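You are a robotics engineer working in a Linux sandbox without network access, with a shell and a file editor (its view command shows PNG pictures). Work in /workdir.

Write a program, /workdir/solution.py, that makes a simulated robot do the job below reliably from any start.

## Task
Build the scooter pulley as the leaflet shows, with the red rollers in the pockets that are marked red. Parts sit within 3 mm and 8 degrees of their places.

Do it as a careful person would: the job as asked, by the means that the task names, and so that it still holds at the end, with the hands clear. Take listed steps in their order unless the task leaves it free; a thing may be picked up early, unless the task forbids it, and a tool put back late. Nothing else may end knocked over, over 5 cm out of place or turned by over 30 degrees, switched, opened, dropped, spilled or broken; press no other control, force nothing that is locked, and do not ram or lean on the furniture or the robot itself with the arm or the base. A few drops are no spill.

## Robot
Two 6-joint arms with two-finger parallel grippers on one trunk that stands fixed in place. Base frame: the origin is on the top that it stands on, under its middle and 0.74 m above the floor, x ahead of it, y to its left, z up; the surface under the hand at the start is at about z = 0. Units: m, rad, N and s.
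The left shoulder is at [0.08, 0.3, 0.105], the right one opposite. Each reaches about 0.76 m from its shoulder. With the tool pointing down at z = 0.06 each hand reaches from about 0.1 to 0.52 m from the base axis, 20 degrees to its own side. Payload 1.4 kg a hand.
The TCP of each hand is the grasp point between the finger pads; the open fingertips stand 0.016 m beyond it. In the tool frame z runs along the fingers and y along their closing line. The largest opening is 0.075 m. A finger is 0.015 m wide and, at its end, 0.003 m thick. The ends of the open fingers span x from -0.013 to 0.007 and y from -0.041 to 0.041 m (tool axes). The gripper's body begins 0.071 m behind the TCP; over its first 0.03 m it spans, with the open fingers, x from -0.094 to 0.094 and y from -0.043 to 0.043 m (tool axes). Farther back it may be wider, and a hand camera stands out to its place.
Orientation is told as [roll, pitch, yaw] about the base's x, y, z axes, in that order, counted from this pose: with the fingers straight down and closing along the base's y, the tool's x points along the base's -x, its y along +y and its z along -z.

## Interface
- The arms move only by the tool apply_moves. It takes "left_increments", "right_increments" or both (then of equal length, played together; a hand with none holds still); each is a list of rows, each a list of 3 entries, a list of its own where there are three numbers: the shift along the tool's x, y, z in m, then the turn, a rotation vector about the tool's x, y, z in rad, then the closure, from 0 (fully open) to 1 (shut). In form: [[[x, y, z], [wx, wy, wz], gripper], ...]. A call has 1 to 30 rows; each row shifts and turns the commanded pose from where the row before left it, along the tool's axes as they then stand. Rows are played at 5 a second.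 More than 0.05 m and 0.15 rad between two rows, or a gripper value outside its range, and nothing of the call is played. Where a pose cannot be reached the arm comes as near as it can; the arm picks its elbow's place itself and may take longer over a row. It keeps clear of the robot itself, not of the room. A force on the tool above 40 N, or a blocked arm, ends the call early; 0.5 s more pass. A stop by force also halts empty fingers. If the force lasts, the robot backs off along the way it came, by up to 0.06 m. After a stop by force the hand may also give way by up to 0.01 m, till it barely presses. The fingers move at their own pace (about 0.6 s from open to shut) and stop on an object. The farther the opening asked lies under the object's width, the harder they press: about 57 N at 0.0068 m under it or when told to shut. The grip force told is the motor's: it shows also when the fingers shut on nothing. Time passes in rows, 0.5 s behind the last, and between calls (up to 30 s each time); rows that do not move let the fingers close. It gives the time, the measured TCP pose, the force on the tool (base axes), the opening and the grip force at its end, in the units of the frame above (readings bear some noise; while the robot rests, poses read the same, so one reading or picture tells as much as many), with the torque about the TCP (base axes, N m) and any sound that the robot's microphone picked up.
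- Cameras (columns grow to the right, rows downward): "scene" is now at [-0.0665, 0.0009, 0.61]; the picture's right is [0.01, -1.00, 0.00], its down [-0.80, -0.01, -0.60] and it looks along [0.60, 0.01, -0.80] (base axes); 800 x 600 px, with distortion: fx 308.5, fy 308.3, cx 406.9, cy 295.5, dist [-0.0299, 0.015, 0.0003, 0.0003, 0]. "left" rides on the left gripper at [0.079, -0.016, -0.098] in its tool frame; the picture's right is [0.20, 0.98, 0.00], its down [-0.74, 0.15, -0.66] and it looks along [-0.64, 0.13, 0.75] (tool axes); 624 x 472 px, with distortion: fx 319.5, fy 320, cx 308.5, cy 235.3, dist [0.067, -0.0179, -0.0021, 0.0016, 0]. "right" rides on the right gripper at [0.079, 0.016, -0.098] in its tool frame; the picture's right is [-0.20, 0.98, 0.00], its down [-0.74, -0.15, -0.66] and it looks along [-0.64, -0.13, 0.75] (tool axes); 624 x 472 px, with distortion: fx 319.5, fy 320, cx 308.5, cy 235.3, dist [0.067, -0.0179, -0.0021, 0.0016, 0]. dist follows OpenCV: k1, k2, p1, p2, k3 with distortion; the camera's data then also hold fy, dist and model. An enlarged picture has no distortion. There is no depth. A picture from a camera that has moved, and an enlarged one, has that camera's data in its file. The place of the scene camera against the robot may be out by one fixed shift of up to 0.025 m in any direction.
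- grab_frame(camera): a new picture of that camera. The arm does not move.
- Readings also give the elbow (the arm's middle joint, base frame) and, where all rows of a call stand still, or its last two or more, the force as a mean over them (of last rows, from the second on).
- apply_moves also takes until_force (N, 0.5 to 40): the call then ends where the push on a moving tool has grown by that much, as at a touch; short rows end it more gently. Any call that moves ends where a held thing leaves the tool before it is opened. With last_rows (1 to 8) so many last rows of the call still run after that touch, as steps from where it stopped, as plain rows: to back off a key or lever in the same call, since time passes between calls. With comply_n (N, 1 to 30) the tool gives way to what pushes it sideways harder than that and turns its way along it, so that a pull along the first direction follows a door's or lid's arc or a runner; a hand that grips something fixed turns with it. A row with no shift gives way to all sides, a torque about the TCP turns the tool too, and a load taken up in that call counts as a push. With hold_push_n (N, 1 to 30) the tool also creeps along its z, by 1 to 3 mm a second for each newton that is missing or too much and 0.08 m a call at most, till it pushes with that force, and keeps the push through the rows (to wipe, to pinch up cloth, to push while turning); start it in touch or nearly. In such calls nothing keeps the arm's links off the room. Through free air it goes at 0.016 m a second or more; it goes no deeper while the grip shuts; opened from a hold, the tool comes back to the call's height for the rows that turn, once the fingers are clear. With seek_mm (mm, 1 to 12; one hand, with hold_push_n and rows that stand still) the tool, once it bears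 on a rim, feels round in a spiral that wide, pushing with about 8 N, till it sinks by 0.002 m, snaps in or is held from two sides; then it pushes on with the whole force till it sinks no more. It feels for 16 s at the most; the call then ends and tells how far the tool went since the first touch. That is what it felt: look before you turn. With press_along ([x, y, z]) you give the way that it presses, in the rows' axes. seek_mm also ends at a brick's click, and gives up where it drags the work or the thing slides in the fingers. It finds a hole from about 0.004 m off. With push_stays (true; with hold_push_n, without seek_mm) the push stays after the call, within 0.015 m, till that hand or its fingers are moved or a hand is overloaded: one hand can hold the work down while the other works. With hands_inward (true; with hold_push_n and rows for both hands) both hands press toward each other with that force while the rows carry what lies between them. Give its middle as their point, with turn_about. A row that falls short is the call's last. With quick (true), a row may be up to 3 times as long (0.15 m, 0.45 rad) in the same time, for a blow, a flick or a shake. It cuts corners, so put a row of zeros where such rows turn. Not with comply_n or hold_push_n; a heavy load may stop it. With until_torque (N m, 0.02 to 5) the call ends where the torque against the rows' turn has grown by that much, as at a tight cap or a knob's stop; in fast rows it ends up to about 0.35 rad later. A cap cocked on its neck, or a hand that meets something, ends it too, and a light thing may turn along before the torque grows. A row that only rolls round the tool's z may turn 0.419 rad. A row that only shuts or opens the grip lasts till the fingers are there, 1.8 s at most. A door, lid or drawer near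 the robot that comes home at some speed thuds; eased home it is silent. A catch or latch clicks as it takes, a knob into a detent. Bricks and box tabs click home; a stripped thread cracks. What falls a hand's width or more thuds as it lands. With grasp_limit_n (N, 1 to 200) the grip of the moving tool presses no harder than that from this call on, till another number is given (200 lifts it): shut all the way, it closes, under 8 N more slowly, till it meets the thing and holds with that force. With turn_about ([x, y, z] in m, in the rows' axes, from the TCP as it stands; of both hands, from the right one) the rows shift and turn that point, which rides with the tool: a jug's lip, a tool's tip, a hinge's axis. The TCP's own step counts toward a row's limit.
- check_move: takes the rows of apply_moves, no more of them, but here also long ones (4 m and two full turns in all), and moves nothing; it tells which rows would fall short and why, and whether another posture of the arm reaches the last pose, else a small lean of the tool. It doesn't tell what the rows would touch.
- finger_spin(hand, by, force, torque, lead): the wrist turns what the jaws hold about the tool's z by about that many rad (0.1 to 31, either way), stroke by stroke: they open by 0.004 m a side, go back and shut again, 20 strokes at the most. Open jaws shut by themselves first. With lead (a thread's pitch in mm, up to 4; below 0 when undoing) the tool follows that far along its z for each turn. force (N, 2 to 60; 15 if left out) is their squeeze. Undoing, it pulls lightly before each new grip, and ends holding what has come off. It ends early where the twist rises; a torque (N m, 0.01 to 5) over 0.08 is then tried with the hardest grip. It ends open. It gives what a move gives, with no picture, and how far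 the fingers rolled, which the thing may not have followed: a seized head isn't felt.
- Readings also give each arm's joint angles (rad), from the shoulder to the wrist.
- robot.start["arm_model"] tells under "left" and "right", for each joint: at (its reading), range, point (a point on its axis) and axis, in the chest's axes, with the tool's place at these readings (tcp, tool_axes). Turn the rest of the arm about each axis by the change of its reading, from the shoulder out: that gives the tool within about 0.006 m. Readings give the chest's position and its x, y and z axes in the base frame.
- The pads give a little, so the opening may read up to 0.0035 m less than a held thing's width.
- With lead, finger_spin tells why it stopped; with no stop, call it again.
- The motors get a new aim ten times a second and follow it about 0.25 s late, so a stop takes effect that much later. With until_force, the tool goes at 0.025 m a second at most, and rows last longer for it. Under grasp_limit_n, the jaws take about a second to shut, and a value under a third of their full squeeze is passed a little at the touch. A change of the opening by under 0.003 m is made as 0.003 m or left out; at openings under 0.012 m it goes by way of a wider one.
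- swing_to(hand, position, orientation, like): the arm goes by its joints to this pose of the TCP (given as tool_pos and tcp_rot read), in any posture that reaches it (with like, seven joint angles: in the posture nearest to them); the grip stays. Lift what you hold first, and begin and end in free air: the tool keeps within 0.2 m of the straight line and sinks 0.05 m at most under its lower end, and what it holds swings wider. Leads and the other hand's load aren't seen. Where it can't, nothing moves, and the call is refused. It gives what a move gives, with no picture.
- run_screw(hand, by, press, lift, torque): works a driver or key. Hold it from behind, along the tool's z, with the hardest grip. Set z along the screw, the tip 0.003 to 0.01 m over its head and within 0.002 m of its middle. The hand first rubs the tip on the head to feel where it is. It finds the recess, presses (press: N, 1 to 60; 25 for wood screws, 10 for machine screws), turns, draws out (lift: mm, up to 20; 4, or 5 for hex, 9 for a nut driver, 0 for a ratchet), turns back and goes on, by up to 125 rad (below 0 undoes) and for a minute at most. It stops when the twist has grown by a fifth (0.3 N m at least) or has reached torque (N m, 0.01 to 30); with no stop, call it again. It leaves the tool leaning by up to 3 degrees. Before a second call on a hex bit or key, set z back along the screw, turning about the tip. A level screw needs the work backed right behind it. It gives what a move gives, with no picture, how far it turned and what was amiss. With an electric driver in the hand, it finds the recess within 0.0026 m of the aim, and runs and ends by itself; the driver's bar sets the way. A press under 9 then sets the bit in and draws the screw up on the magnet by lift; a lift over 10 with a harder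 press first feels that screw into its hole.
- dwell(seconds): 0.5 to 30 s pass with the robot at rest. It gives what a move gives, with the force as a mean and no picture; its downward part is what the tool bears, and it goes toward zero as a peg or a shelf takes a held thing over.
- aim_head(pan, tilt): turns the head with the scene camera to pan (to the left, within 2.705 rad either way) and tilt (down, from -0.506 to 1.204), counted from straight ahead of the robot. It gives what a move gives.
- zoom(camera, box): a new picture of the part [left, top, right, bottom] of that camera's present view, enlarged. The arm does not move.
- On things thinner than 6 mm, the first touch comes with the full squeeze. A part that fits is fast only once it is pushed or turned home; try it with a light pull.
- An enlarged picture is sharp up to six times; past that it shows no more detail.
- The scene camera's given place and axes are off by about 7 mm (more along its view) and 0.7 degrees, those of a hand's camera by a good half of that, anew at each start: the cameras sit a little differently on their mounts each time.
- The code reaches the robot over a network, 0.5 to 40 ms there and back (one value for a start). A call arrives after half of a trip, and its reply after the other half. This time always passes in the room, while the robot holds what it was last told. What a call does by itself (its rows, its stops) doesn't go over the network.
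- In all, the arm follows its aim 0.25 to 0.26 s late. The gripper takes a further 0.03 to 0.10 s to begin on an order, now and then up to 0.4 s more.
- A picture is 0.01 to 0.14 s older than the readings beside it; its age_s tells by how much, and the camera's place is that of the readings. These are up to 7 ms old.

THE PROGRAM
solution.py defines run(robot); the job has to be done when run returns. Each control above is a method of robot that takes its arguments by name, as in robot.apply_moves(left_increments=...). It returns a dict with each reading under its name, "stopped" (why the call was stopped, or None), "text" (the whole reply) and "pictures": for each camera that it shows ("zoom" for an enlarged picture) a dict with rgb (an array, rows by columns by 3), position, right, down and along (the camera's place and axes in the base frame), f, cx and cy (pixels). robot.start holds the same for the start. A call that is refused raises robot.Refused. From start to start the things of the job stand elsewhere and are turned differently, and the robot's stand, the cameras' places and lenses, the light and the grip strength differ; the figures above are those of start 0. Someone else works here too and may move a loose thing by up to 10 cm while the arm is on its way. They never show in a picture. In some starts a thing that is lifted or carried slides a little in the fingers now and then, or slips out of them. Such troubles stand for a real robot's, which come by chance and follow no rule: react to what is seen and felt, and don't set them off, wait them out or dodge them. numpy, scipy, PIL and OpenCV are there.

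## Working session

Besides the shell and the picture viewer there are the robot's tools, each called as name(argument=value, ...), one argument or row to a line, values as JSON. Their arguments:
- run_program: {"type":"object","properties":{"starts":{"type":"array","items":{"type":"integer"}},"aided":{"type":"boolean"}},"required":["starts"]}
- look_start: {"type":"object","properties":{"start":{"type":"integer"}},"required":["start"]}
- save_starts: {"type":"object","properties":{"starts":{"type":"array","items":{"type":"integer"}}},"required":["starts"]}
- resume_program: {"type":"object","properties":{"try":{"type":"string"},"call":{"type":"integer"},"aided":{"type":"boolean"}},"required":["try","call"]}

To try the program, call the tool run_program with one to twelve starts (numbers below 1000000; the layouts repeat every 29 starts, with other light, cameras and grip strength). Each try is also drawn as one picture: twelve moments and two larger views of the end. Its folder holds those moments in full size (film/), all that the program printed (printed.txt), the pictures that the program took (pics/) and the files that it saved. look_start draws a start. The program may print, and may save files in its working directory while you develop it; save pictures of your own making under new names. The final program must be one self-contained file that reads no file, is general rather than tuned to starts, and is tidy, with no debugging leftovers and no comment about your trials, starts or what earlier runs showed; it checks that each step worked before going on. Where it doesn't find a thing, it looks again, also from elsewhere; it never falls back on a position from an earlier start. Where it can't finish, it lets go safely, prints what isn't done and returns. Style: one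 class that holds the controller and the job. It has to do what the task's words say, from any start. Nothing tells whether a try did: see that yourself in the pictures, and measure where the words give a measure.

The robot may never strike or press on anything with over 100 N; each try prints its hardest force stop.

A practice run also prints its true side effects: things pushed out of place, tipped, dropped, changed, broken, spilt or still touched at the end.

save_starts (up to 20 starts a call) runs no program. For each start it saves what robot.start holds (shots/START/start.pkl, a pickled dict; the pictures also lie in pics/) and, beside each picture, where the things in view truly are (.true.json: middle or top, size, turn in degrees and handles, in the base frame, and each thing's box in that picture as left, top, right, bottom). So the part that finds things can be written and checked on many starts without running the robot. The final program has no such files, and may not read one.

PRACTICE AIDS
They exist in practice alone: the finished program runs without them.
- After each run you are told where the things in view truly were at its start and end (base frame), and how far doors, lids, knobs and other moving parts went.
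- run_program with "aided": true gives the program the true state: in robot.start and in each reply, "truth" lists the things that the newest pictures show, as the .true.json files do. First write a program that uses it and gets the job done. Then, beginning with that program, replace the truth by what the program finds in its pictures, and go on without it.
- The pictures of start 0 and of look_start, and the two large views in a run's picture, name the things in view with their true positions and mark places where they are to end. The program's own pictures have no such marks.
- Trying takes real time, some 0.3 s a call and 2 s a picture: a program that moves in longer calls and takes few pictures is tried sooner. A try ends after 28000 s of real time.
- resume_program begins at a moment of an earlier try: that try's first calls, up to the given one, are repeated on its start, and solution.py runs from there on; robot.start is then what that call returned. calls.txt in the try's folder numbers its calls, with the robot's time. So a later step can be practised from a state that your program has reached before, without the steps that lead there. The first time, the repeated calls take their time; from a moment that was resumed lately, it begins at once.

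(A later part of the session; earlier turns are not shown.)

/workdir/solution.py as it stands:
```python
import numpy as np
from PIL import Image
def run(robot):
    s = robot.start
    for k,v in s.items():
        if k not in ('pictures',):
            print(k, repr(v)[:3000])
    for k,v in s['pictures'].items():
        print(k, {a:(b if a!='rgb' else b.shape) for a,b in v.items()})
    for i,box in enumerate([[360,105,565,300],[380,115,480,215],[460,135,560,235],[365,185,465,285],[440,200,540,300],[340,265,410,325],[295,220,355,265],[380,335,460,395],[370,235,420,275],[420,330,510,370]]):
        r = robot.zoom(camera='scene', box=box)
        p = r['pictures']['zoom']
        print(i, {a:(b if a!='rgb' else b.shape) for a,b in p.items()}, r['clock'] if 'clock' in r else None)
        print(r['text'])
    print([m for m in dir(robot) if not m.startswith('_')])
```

View /workdir/pics/mont0.png

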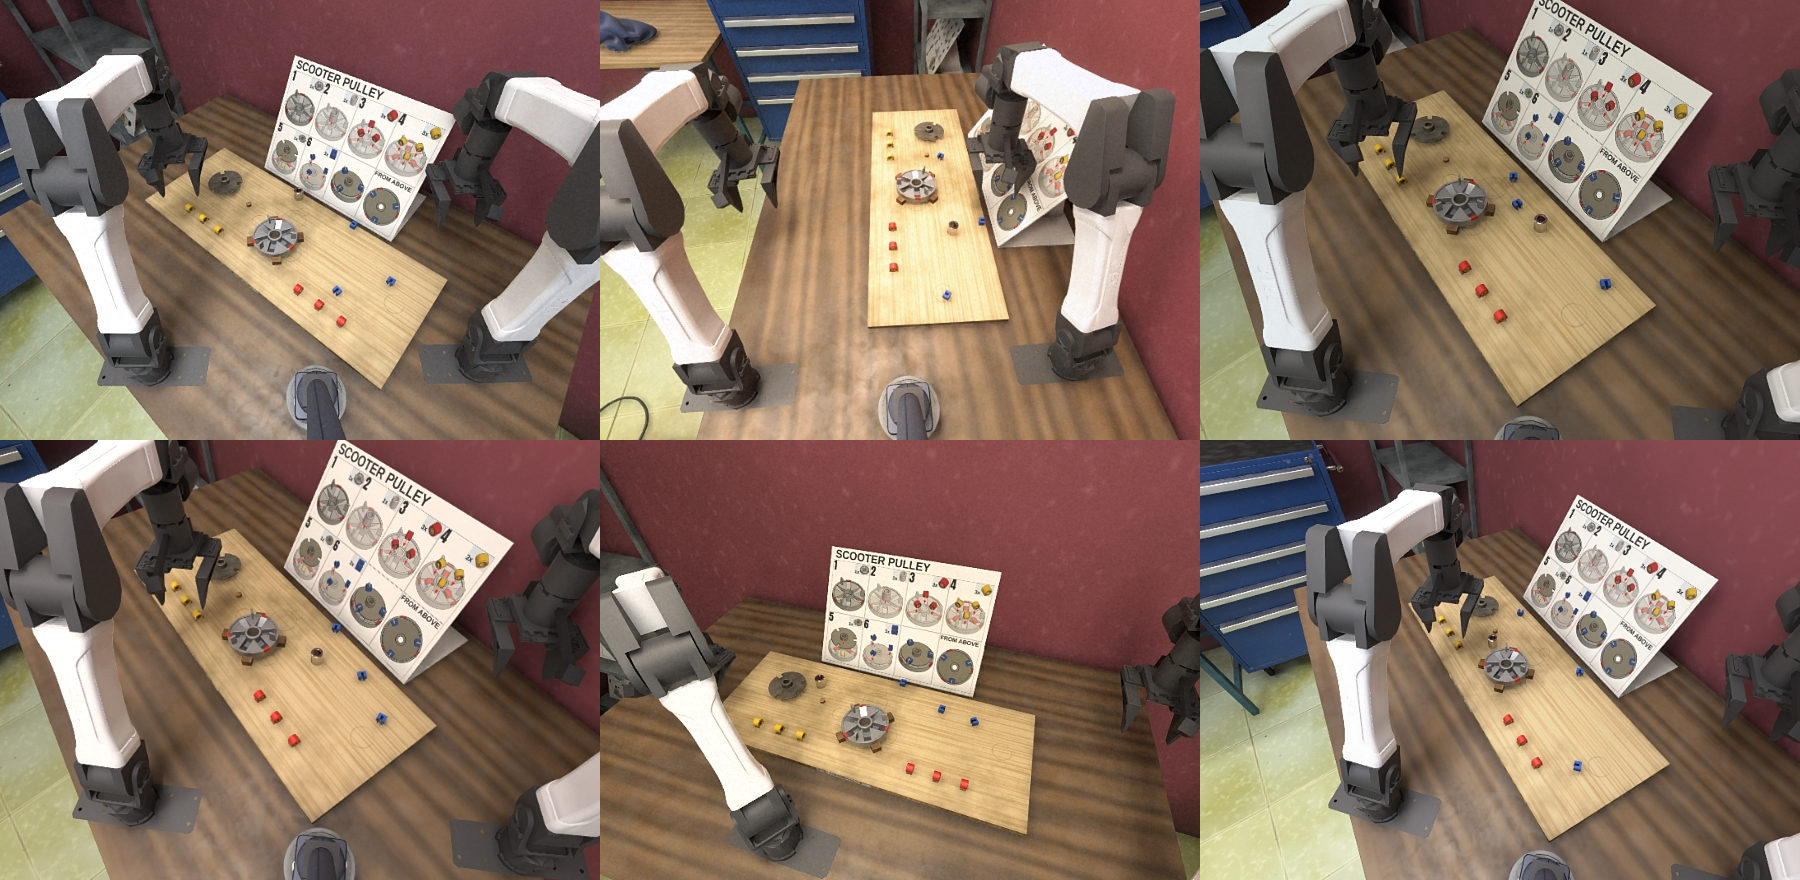

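View /workdir/pics/mont6.png

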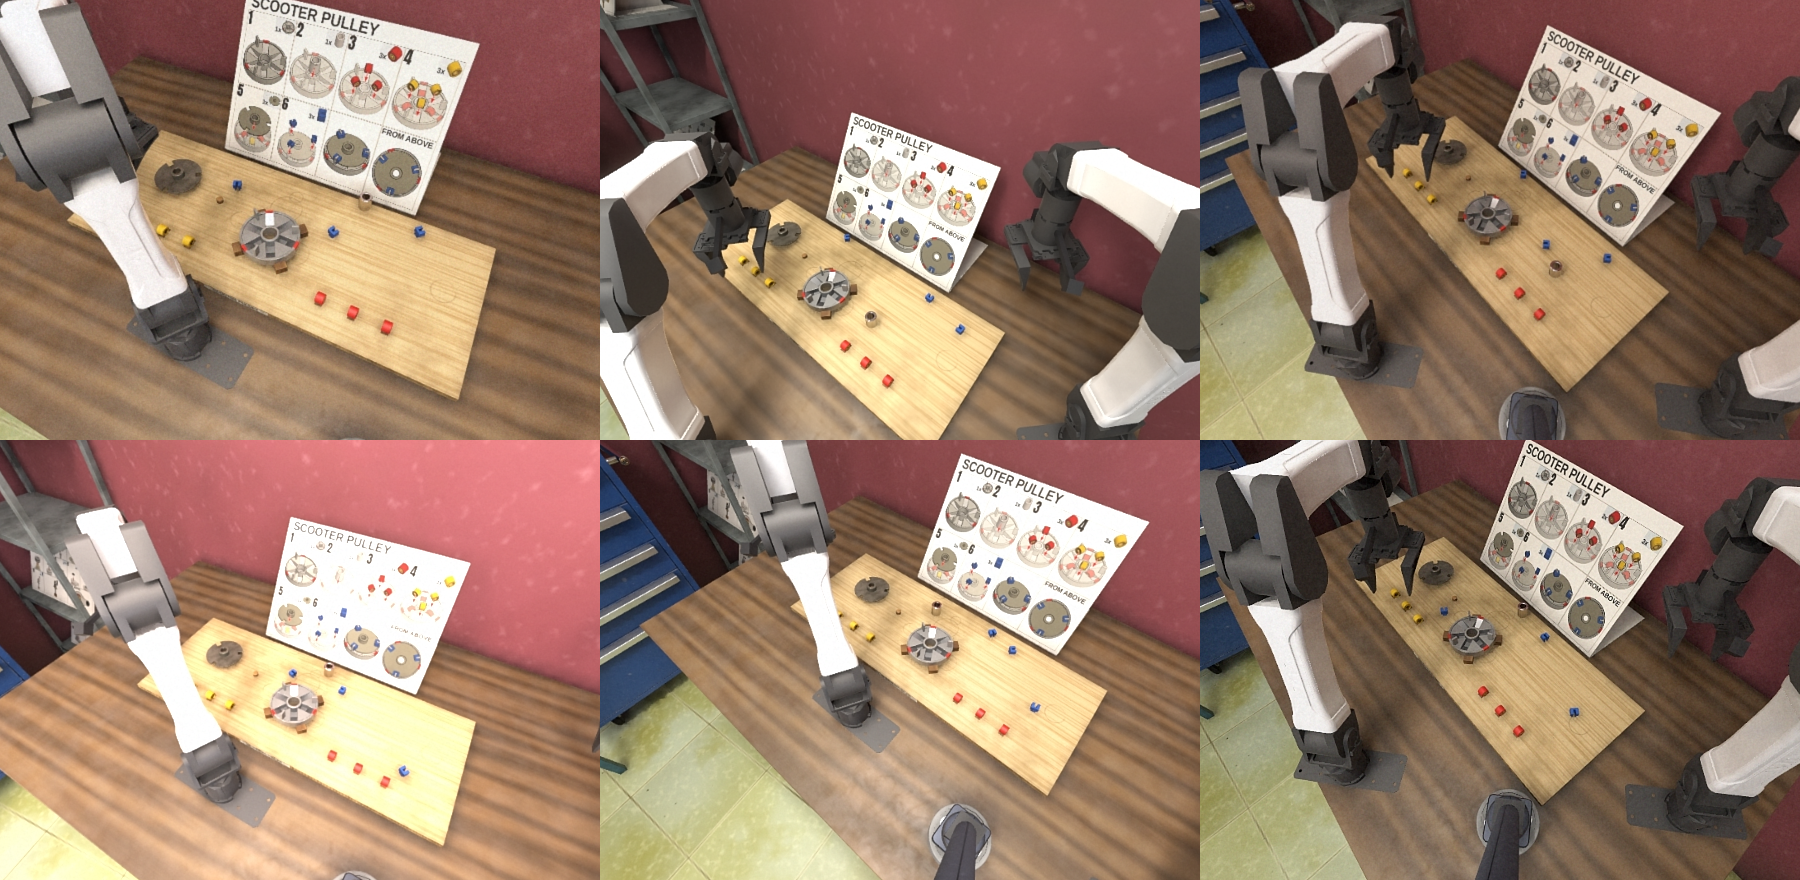

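View /workdir/pics/mont12.png

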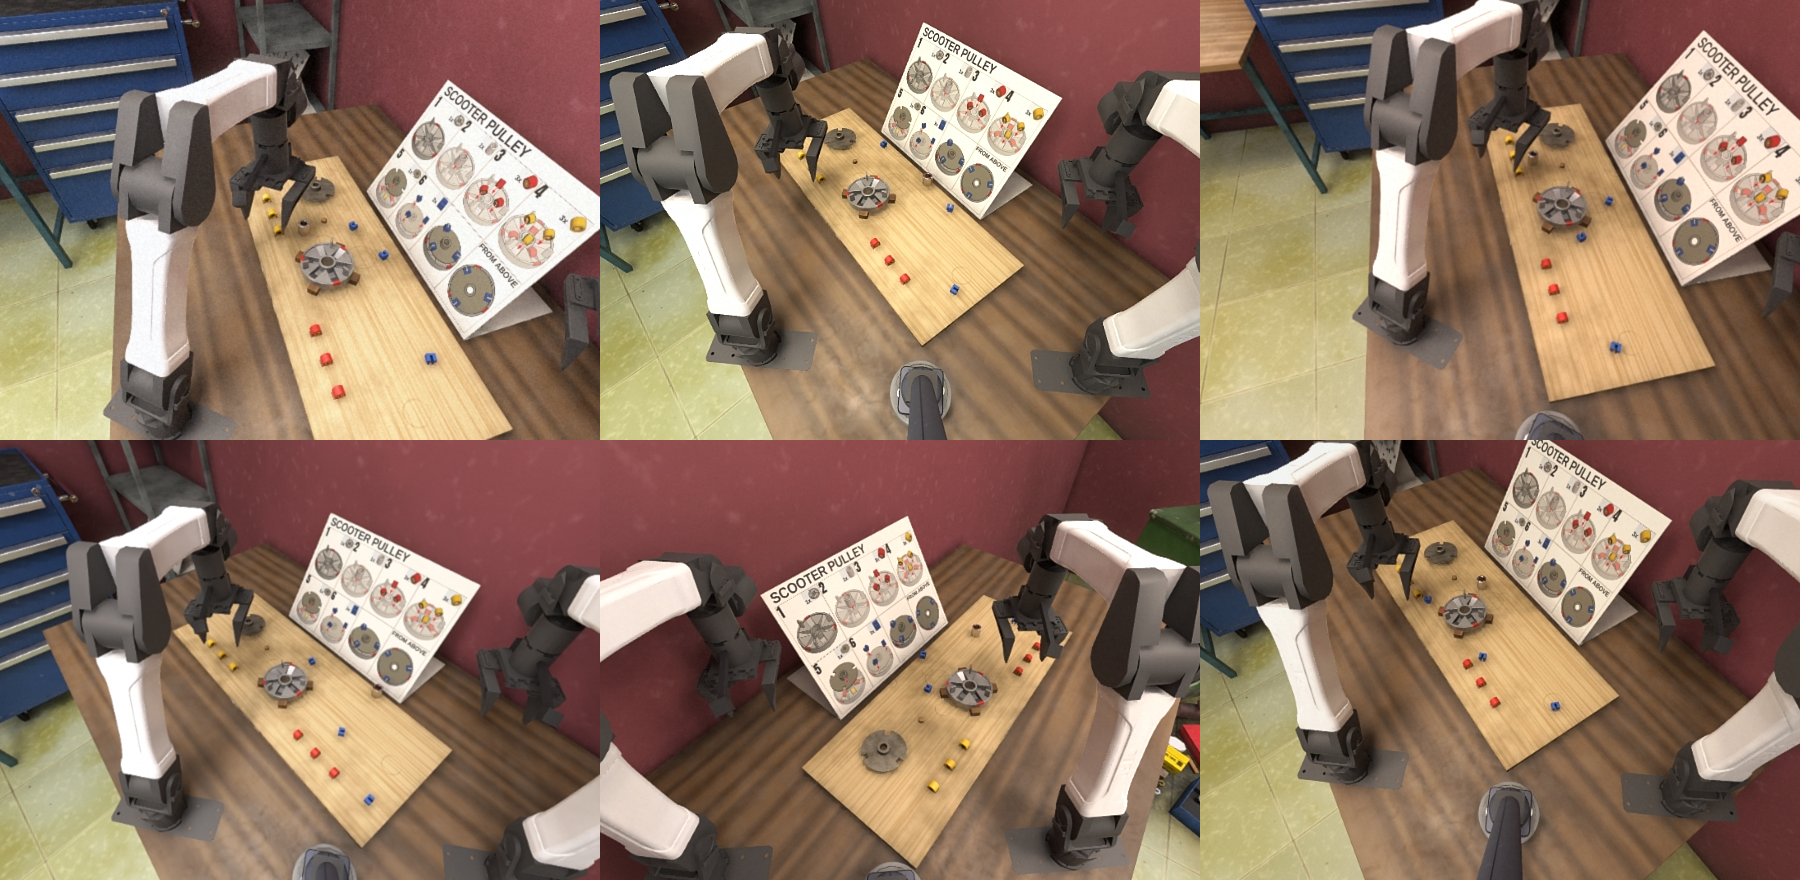

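```bash
cd /workdir; python - <<'EOF'
import json,pickle,numpy as np
for s in range(20):
    T=json.load(open(f'shots/{s}/pics/000_scene.true.json'))['things']
    b=[t for t in T if t['name']=='pulley board'][0]
    yaw=np.radians(b['yaw']);R=np.array([[np.cos(yaw),np.sin(yaw)],[-np.sin(yaw),np.cos(yaw)]])
    print(s,b['yaw'],len(T))
    out=''
    for t in sorted(T,key=lambda t:t['name']):
        if t is b: continue
        p=R@(np.array(t['centre'][:2])-b['centre'][:2])
        dl=np.hypot(t['centre'][0]-.06,t['centre'][1]-.3);dr=np.hypot(t['centre'][0]-.06,t['centre'][1]+.3)
        out+=f"  {t['name'].split()[0][:3]}{t['name'].split()[-1][:3]}({p[0]*1000:.0f},{p[1]*1000:.0f},{(t['yaw']-b['yaw']+180)%360-180:.0f}|{dl:.2f},{dr:.2f})"
    print(out)
EOF
```

```text
0 -130.0 14
  guisho(190,-36,-99|0.38,0.29)  guisho(117,130,-178|0.51,0.37)  guisho(265,54,-91|0.49,0.21)  lealea(-3,255,0|0.62,0.53)  pulbos(-50,121,137|0.49,0.53)  pulshe(-0,-20,0|0.35,0.47)  rampla(-236,33,0|0.47,0.71)  redrol(125,-84,90|0.31,0.36)  redrol(180,-84,90|0.33,0.31)  redrol(235,-84,90|0.36,0.26)  yelrol(-125,-86,90|0.31,0.61)  yelrol(-180,-87,90|0.34,0.66)  yelrol(-235,-87,90|0.38,0.72)
1 179.0 14
  guisho(123,127,84|0.60,0.34)  guisho(-117,58,-34|0.71,0.58)  guisho(306,19,-127|0.42,0.25)  lealea(-24,254,0|0.79,0.47)  pulbos(142,54,94|0.53,0.35)  pulshe(-1,-20,0|0.57,0.51)  rampla(-235,36,0|0.80,0.70)  redrol(125,-87,90|0.43,0.45)  redrol(180,-87,90|0.39,0.41)  redrol(235,-87,90|0.36,0.38)  yelrol(-126,-85,90|0.64,0.65)  yelrol(-181,-84,90|0.70,0.70)  yelrol(-236,-84,90|0.75,0.75)
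2 -140.0 14
  guisho(59,70,0|0.45,0.51)  guisho(-5,106,-33|0.50,0.58)  guisho(285,94,-29|0.46,0.29)  lealea(-1,254,0|0.64,0.59)  pulbos(125,77,38|0.44,0.45)  pulshe(0,-20,0|0.38,0.59)  rampla(-234,33,0|0.57,0.81)  redrol(126,-85,90|0.28,0.48)  redrol(181,-85,90|0.27,0.43)  redrol(236,-84,90|0.28,0.39)  yelrol(-124,-86,90|0.41,0.72)  yelrol(-180,-87,90|0.45,0.78)  yelrol(-234,-87,90|0.50,0.83)
3 -137.0 14
  guisho(203,96,-32|0.45,0.37)  guisho(81,132,-57|0.49,0.50)  guisho(294,64,-68|0.43,0.28)  lealea(50,258,-1|0.62,0.55)  pulbos(119,52,111|0.40,0.46)  pulshe(1,-20,0|0.37,0.59)  rampla(-235,36,0|0.56,0.81)  redrol(125,-85,90|0.27,0.48)  redrol(180,-86,90|0.26,0.43)  redrol(236,-86,90|0.27,0.38)  yelrol(-124,-85,90|0.39,0.72)  yelrol(-180,-85,90|0.44,0.78)  yelrol(-235,-85,90|0.48,0.83)
4 -91.0 13
  guisho(149,81,-5|0.41,0.53)  guisho(37,132,-1|0.42,0.65)  guisho(227,68,-147|0.45,0.47)  pulbos(-159,67,-54|0.36,0.78)  pulshe(-1,-20,0|0.27,0.60)  rampla(-236,36,0|0.37,0.84)  redrol(125,-86,90|0.26,0.46)  redrol(180,-86,90|0.30,0.41)  redrol(235,-86,90|0.35,0.36)  yelrol(-126,-85,90|0.21,0.70)  yelrol(-181,-84,90|0.24,0.75)  yelrol(-236,-84,90|0.27,0.81)
5 -136.0 14
  guisho(-157,111,129|0.57,0.74)  guisho(93,124,-43|0.49,0.49)  guisho(279,-21,-133|0.36,0.31)  lealea(-26,263,0|0.65,0.63)  pulbos(-89,-9,-149|0.43,0.67)  pulshe(0,-20,0|0.38,0.58)  rampla(-235,33,0|0.56,0.81)  redrol(126,-84,90|0.28,0.48)  redrol(181,-85,90|0.28,0.43)  redrol(236,-84,90|0.29,0.37)  yelrol(-124,-86,90|0.40,0.72)  yelrol(-180,-87,90|0.44,0.77)  yelrol(-234,-87,90|0.48,0.83)
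6 -88.0 14
  guisho(92,42,64|0.29,0.56)  guisho(-118,64,-67|0.30,0.75)  guisho(229,110,45|0.42,0.49)  lealea(-1,255,0|0.48,0.76)  pulbos(118,129,45|0.38,0.59)  pulshe(0,-20,0|0.21,0.61)  rampla(-235,34,0|0.33,0.85)  redrol(126,-84,90|0.21,0.47)  redrol(181,-84,90|0.25,0.42)  redrol(236,-84,90|0.30,0.37)  yelrol(-124,-86,90|0.17,0.71)  yelrol(-179,-86,90|0.20,0.77)  yelrol(-234,-86,90|0.25,0.82)
7 -133.0 14
  guisho(-87,128,49|0.54,0.64)  guisho(191,107,90|0.49,0.37)  guisho(284,82,172|0.49,0.27)  lealea(2,255,0|0.64,0.59)  pulbos(128,-14,-65|0.36,0.42)  pulshe(-1,-20,0|0.37,0.55)  rampla(-235,37,0|0.54,0.78)  redrol(124,-86,90|0.29,0.44)  redrol(179,-86,90|0.30,0.39)  redrol(234,-87,90|0.31,0.34)  yelrol(-125,-84,90|0.37,0.69)  yelrol(-181,-84,90|0.41,0.74)  yelrol(-236,-84,90|0.45,0.79)
8 -132.0 14
  guisho(-51,126,-135|0.52,0.60)  guisho(132,28,-135|0.40,0.41)  guisho(235,100,41|0.49,0.31)  lealea(21,256,0|0.63,0.57)  pulbos(188,-1,-55|0.38,0.35)  pulshe(-0,-21,0|0.36,0.54)  rampla(-235,34,0|0.52,0.78)  redrol(125,-85,90|0.29,0.43)  redrol(180,-86,90|0.30,0.38)  redrol(234,-85,90|0.32,0.33)  yelrol(-125,-86,90|0.36,0.67)  yelrol(-180,-85,90|0.40,0.73)  yelrol(-235,-85,90|0.44,0.78)
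9 -89.0 13
  guisho(-52,62,-18|0.29,0.69)  guisho(73,71,179|0.32,0.58)  guisho(258,-51,54|0.34,0.36)  pulbos(21,109,-47|0.34,0.65)  pulshe(-0,-20,0|0.21,0.61)  rampla(-235,37,0|0.34,0.85)  redrol(125,-85,90|0.22,0.47)  redrol(180,-85,90|0.26,0.42)  redrol(235,-86,90|0.31,0.37)  yelrol(-125,-84,90|0.17,0.71)  yelrol(-180,-84,90|0.21,0.76)  yelrol(-236,-84,90|0.25,0.82)
10 -91.0 13
  guisho(149,95,41|0.38,0.54)  guisho(86,110,-37|0.37,0.60)  guisho(258,-1,101|0.37,0.39)  pulbos(-59,81,-126|0.33,0.71)  pulshe(0,-20,0|0.22,0.61)  rampla(-235,34,0|0.35,0.85)  redrol(125,-85,90|0.22,0.47)  redrol(181,-85,90|0.26,0.42)  redrol(236,-85,90|0.30,0.37)  yelrol(-125,-86,90|0.19,0.72)  yelrol(-180,-86,90|0.22,0.77)  yelrol(-235,-86,90|0.26,0.82)
11 -133.0 14
  guisho(102,106,-10|0.47,0.43)  guisho(-108,-24,150|0.39,0.63)  guisho(274,23,-38|0.43,0.25)  lealea(-9,256,-2|0.63,0.57)  pulbos(12,118,-25|0.49,0.52)  pulshe(-0,-21,0|0.35,0.53)  rampla(-235,35,0|0.51,0.76)  redrol(125,-86,90|0.28,0.42)  redrol(180,-86,90|0.29,0.37)  redrol(235,-86,90|0.32,0.32)  yelrol(-125,-85,90|0.35,0.66)  yelrol(-181,-85,90|0.39,0.72)  yelrol(-235,-85,90|0.42,0.77)
12 -141.0 14
  guisho(4,99,-169|0.48,0.57)  guisho(-91,71,108|0.50,0.66)  guisho(229,78,-14|0.42,0.34)  lealea(-2,255,0|0.62,0.58)  pulbos(-112,-34,67|0.43,0.70)  pulshe(1,-20,0|0.37,0.59)  rampla(-235,34,0|0.57,0.81)  redrol(126,-84,90|0.26,0.49)  redrol(181,-83,90|0.26,0.44)  redrol(236,-83,90|0.26,0.39)  yelrol(-124,-86,90|0.40,0.72)  yelrol(-179,-86,90|0.45,0.78)  yelrol(-234,-87,90|0.49,0.83)
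13 -138.0 14
  guisho(-136,120,13|0.59,0.71)  guisho(150,113,126|0.49,0.43)  guisho(314,-23,17|0.38,0.28)  lealea(2,254,0|0.66,0.60)  pulbos(49,126,-98|0.52,0.53)  pulshe(-0,-20,0|0.40,0.58)  rampla(-235,37,0|0.58,0.81)  redrol(124,-86,90|0.30,0.48)  redrol(179,-87,90|0.29,0.43)  redrol(234,-87,90|0.30,0.38)  yelrol(-126,-84,90|0.42,0.72)  yelrol(-181,-85,90|0.46,0.77)  yelrol(-236,-84,90|0.51,0.83)
14 -141.0 14
  guisho(-1,87,50|0.48,0.57)  guisho(78,-0,-168|0.37,0.50)  guisho(301,-14,-32|0.36,0.29)  lealea(1,255,0|0.64,0.58)  pulbos(-157,-43,-63|0.47,0.74)  pulshe(-0,-19,0|0.39,0.58)  rampla(-235,37,0|0.58,0.80)  redrol(124,-85,90|0.28,0.48)  redrol(180,-85,90|0.27,0.43)  redrol(234,-86,90|0.27,0.39)  yelrol(-125,-84,90|0.41,0.72)  yelrol(-180,-84,90|0.46,0.77)  yelrol(-235,-84,90|0.50,0.82)
15 -129.0 14
  guisho(180,-11,37|0.37,0.37)  guisho(-13,77,-106|0.45,0.56)  guisho(314,-74,2|0.37,0.25)  lealea(-0,255,0|0.63,0.60)  pulbos(160,127,-93|0.50,0.40)  pulshe(-1,-20,0|0.36,0.55)  rampla(-235,36,0|0.51,0.78)  redrol(125,-86,90|0.28,0.43)  redrol(179,-85,90|0.30,0.38)  redrol(234,-86,90|0.32,0.33)  yelrol(-126,-85,90|0.35,0.68)  yelrol(-181,-85,90|0.38,0.73)  yelrol(-235,-85,90|0.42,0.79)
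16 -42.0 14
  guisho(-54,57,96|0.52,0.40)  guisho(25,129,-69|0.60,0.49)  guisho(296,8,-168|0.88,0.57)  lealea(-20,257,-1|0.57,0.60)  pulbos(183,68,147|0.76,0.53)  pulshe(0,-20,0|0.59,0.35)  rampla(-235,34,0|0.35,0.36)  redrol(126,-84,90|0.73,0.38)  redrol(180,-84,90|0.78,0.43)  redrol(236,-84,90|0.84,0.47)  yelrol(-124,-86,90|0.50,0.24)  yelrol(-179,-86,90|0.45,0.24)  yelrol(-235,-86,90|0.40,0.25)
17 -141.0 14
  guisho(-94,-72,146|0.41,0.68)  guisho(127,-49,-44|0.33,0.46)  guisho(309,10,-23|0.40,0.27)  lealea(1,255,0|0.66,0.59)  pulbos(-64,65,-75|0.51,0.63)  pulshe(1,-20,0|0.40,0.58)  rampla(-235,36,0|0.59,0.80)  redrol(125,-86,90|0.30,0.48)  redrol(180,-86,90|0.29,0.43)  redrol(235,-86,90|0.29,0.38)  yelrol(-125,-85,90|0.43,0.71)  yelrol(-180,-84,90|0.47,0.77)  yelrol(-234,-84,90|0.51,0.82)
18 -131.0 14
  guisho(208,-14,-79|0.37,0.35)  guisho(100,-45,12|0.32,0.46)  guisho(326,-7,-126|0.42,0.23)  lealea(15,262,0|0.64,0.59)  pulbos(148,98,-178|0.47,0.42)  pulshe(-1,-21,0|0.36,0.56)  rampla(-235,36,0|0.53,0.79)  redrol(124,-85,90|0.28,0.45)  redrol(180,-86,90|0.29,0.39)  redrol(235,-86,90|0.31,0.34)  yelrol(-126,-85,90|0.36,0.69)  yelrol(-180,-85,90|0.40,0.75)  yelrol(-236,-86,90|0.44,0.80)
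19 -84.0 13
  guisho(-93,56,101|0.30,0.74)  guisho(176,59,3|0.37,0.52)  guisho(232,50,46|0.39,0.47)  pulbos(67,121,86|0.37,0.64)  pulshe(-0,-20,0|0.22,0.62)  rampla(-236,36,0|0.33,0.86)  redrol(125,-86,90|0.22,0.48)  redrol(179,-86,90|0.27,0.43)  redrol(234,-86,90|0.31,0.39)  yelrol(-126,-85,90|0.17,0.71)  yelrol(-181,-85,90|0.21,0.77)  yelrol(-235,-85,90|0.25,0.82)
```

```bash
cd /workdir; mkdir -p dev; cat > dev/base.py <<'EOF'
import numpy as np, pickle
from scipy.spatial.transform import Rotation as Rot
np.set_printoptions(precision=4,suppress=True,linewidth=200)
R0=np.diag([-1.,1.,-1.])
def rot(v): return Rot.from_rotvec(v).as_matrix()
def rv(R): return Rot.from_matrix(R).as_rotvec()
def tool_R(rpy): return Rot.from_euler('xyz',rpy).as_matrix()@R0
def down(yaw): return tool_R([0,0,yaw])
class Dev:
    def __init__(s,robot):
        s.r=robot; s.last=robot.start; s.log=[]
        s.cmd={h:s.read(h) for h in('left','right')}
        s.grip={'left':0.,'right':0.}
    def read(s,h): return np.array(s.last[h+'_tool_pos']),tool_R(s.last[h+'_tcp_rot'])
    def call(s,name,tag='',**kw):
        r=getattr(s.r,name)(**kw)
        if 'left_tool_pos' in r: s.last=r
        s.log.append(dict(name=name,tag=tag,kw=kw,r=r,state={k:v for k,v in s.last.items() if k!='pictures'},cmd=dict(s.cmd)))
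        return r
    def rows(s,h,p,R,step=0.03,ast=0.12,n=None):
        p0,Rc=s.cmd[h]; w=rv(Rc.T@R)
        n=n or max(1,int(np.ceil(np.linalg.norm(p-p0)/step)),int(np.ceil(np.linalg.norm(w)/ast)))
        out=[]
        for i in range(n):
            out.append([list(map(float,Rc.T@(p-p0)/n)),list(map(float,w/n)),s.grip[h]]); Rc=Rc@rot(w/n)
        s.cmd[h]=(np.array(p,float),R)
        return out
    def move(s,h,p,R=None,still=0,tag='',step=0.03,**kw):
        R=s.cmd[h][1] if R is None else R
        rows=s.rows(h,np.array(p,float),R,step)+[[[0,0,0],[0,0,0],s.grip[h]]]*still
        for i in range(0,len(rows),30):
            r=s.call('apply_moves',tag,**{h+'_increments':rows[i:i+30]},**kw)
        return r
    def show(s,h,t=''):
        p,R=s.read(h); pc,Rc=s.cmd[h]
        print(t,'t',s.last['clock'],'p',p,'err mm',np.round((p-pc)*1e3,1),'deg',np.round(np.degrees(rv(R@Rc.T)),2),'F',s.last[h+'_contact_force'],'q',s.last[h+'_joint angles'],'gap',s.last[h+'_finger_gap'],s.last['stopped'])
    def save(s): pickle.dump(s.log,open('log.pkl','wb'))
EOF
cat > dev/e1.py <<'EOF'
def run(robot):
    d=Dev(robot); h='left'
    T={t['name']:t for t in robot.start['truth']}
    c=np.array(T['pulley sheave']['centre']); c[2]=0
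    r=d.move(h,c+[0,0,0.14],down(0)); print(r['text']); print(r.keys(), r['pictures'].keys()); d.show(h)
    r=d.call('dwell',seconds=1); d.show(h,'dwell'); print(r['text'])
    for yaw in (0,-1.6,1.0):
        d.move(h,c+[0,0,0.105],down(yaw)); d.show(h)
        r=d.call('grab_frame',camera=h); print(r.keys(), r['text'])
        d.call('zoom',camera=h,box=[180,60,440,256])
        d.call('zoom',camera='scene',box=[250,130,470,330])
    d.move(h,c+[0,0,0.105],down(0)); d.show(h)
    d.call('zoom',camera=h,box=[180,60,440,256])
    for ax in range(3):
        for sg in (1,-1):
            for i in range(8):
                p=d.cmd[h][0].copy(); p[ax]+=sg*0.001
                d.move(h,p); d.show(h,f'ax{ax} {sg}')
    d.grip[h]=1; d.move(h,d.cmd[h][0],still=3); d.show(h)
    d.call('grab_frame',camera=h)
    d.call('zoom',camera=h,box=[180,60,440,256])
    r=d.call('check_move',left_increments=[[[-0.4,0,0],[0,0,0],0]]); print(r)
    d.save()
EOF
cat dev/base.py dev/e1.py > solution.py
```

```text
(no output)
```

run_program(
  starts=[0],
  aided=true,
)

```text
start 0: the program ran to its end; ended at 54 s after 68 calls; force stops 0; side effects: none; picture: runs/003_start0/film.png
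truly, at the start (base frame, m): red roller middle [0.206, 0.031, 0.024], turned -40.0 degrees; yellow roller middle [0.365, 0.224, 0.024], turned -40.0 degrees; red roller middle [0.171, -0.011, 0.024], turned -40.0 degrees; yellow roller middle [0.4, 0.267, 0.024], turned -40.0 degrees; red roller middle [0.136, -0.053, 0.024], turned -40.0 degrees; yellow roller middle [0.435, 0.309, 0.024], turned -40.0 degrees; pulley boss middle [0.476, 0.033, 0.029], turned 7.0 degrees; ramp plate middle [0.528, 0.232, 0.03], turned -130.0 degrees; guide shoe middle [0.201, -0.049, 0.023], turned 131.0 degrees; guide shoe middle [0.375, -0.1, 0.023], turned 52.0 degrees; guide shoe middle [0.222, -0.165, 0.023], turned 139.0 degrees; pulley sheave middle [0.336, 0.086, 0.037], turned -130.0 degrees; pulley board middle [0.351, 0.073, 0.015], turned -130.0 degrees; leaflet middle [0.548, -0.089, 0.133], turned -130.0 degrees
truly, at the end (base frame, m): red roller middle [0.206, 0.031, 0.024], turned -40.0 degrees; yellow roller middle [0.365, 0.224, 0.024], turned -40.0 degrees; red roller middle [0.171, -0.011, 0.024], turned -40.0 degrees; yellow roller middle [0.4, 0.267, 0.024], turned -40.0 degrees; red roller middle [0.136, -0.053, 0.024], turned -40.0 degrees; yellow roller middle [0.435, 0.309, 0.024], turned -40.0 degrees; pulley boss middle [0.476, 0.033, 0.029], turned 7.0 degrees; ramp plate middle [0.528, 0.232, 0.03], turned -130.0 degrees; guide shoe middle [0.201, -0.049, 0.023], turned 131.0 degrees; guide shoe middle [0.375, -0.1, 0.023], turned 52.0 degrees; guide shoe middle [0.222, -0.165, 0.023], turned 139.0 degrees; pulley sheave middle [0.336, 0.086, 0.037], turned -130.0 degrees; pulley board middle [0.351, 0.073, 0.015], turned -130.0 degrees;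 leaflet middle [0.548, -0.089, 0.133], turned -130.0 degrees
2 -0.23 -0.23] F [0.2, 0.0, -0.4] q [0.586, 0.438, 0.0, 1.363, 1.337, 1.571, 0.583] gap 0.0 None
{'stopped': None, 'text': 'left hand would fall short: row 1 (row 1: joint 4 at its end (1 is at the shoulder); short by 0.321 m and 0.0 rad; no clear posture reaches the last pose from here)', 'left hand would fall short': 'row 1 (row 1: joint 4 at its end (1 is at the shoulder); short by 0.321 m and 0.0 rad; no clear posture reaches the last pose from here)', 'truth': [{'name': 'red roller', 'centre': [0.206, 0.031, 0.024], 'size': [0.018, 0.018, 0.014], 'yaw': -40.0, 'tilt': 90, 'foot_top_z': [0.015, 0.033]}, {'name': 'yellow roller', 'centre': [0.365, 0.224, 0.024], 'size': [0.018, 0.018, 0.014], 'yaw': -40.0, 'tilt': 90, 'foot_top_z': [0.015, 0.033]}, {'name': 'red roller', 'centre': [0.171, -0.011, 0.024], 'size': [0.018, 0.018, 0.014], 'yaw': -40.0, 'tilt': 90, 'foot_top_z': [0.015, 0.033]}, {'name': 'yellow roller', 'centre': [0.4, 0.267, 0.024], 'size': [0.018, 0.018, 0.014], 'yaw': -40.0, 'tilt': 90, 'foot_top_z': [0.015, 0.033]}, {'name': 'red roller', 'centre': [0.136, -0.053, 0.024], 'size': [0.018, 0.018, 0.014], 'yaw': -40.0, 'tilt': 90, 'foot_top_z': [0.015, 0.033]}, {'name': 'yellow roller', 'centre': [0.435, 0.309, 0.024], 'size': [0.018, 0.018, 0.014], 'yaw': -40.0, 'tilt': 90, 'foot_top_z': [0.015, 0.033]}, {'name': 'pulley boss', 'centre': [0.476, 0.033, 0.029], 'size': [0.024, 0.024, 0.028], 'yaw': 7.0, 'tilt': 0, 'foot_top_z': [0.015, 0.043]}, {'name': 'ramp plate', 'centre': [0.528, 0.232, 0.03], 'size': [0.092, 0.092, 0.015], 'yaw': -130.0, 'tilt': 0, 'foot_top_z': [0.022, 0.037]}, {'name': 'guide shoe', 'centre': [0.201, -0.049, 0.023], 'size': [0.013, 0.016, 0.015], 'yaw': 131.0, 'tilt':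 0, 'foot_top_z': [0.015, 0.03]}, {'name': 'guide shoe', 'centre': [0.375, -0.1, 0.023], 'size': [0.013, 0.016, 0.015], 'yaw': 52.0, 'tilt': 0, 'foot_top_z': [0.015, 0.03]}, {'name': 'guide shoe', 'centre': [0.222, -0.165, 0.023], 'size': [0.013, 0.016, 0.015], 'yaw': 139.0, 'tilt': 0, 'foot_top_z': [0.015, 0.03]}, {'name': 'pulley sheave', 'centre': [0.336, 0.086, 0.037], 'size': [0.104, 0.104, 0.043], 'yaw': -130.0, 'tilt': 0, 'foot_top_z': [0.015, 0.058]}, {'name': 'pulley board', 'centre': [0.351, 0.073, 0.015], 'size': [0.72, 0.28, 0.029], 'yaw': -130.0, 'tilt': 0, 'foot_top_z': [0.0, 0.029]}, {'name': 'leaflet', 'centre': [0.548, -0.089, 0.133], 'size': [0.42, 0.193, 0.265], 'yaw': -130.0, 'tilt': 0, 'foot_top_z': [0.0, 0.265]}], 'pictures': {}}
```

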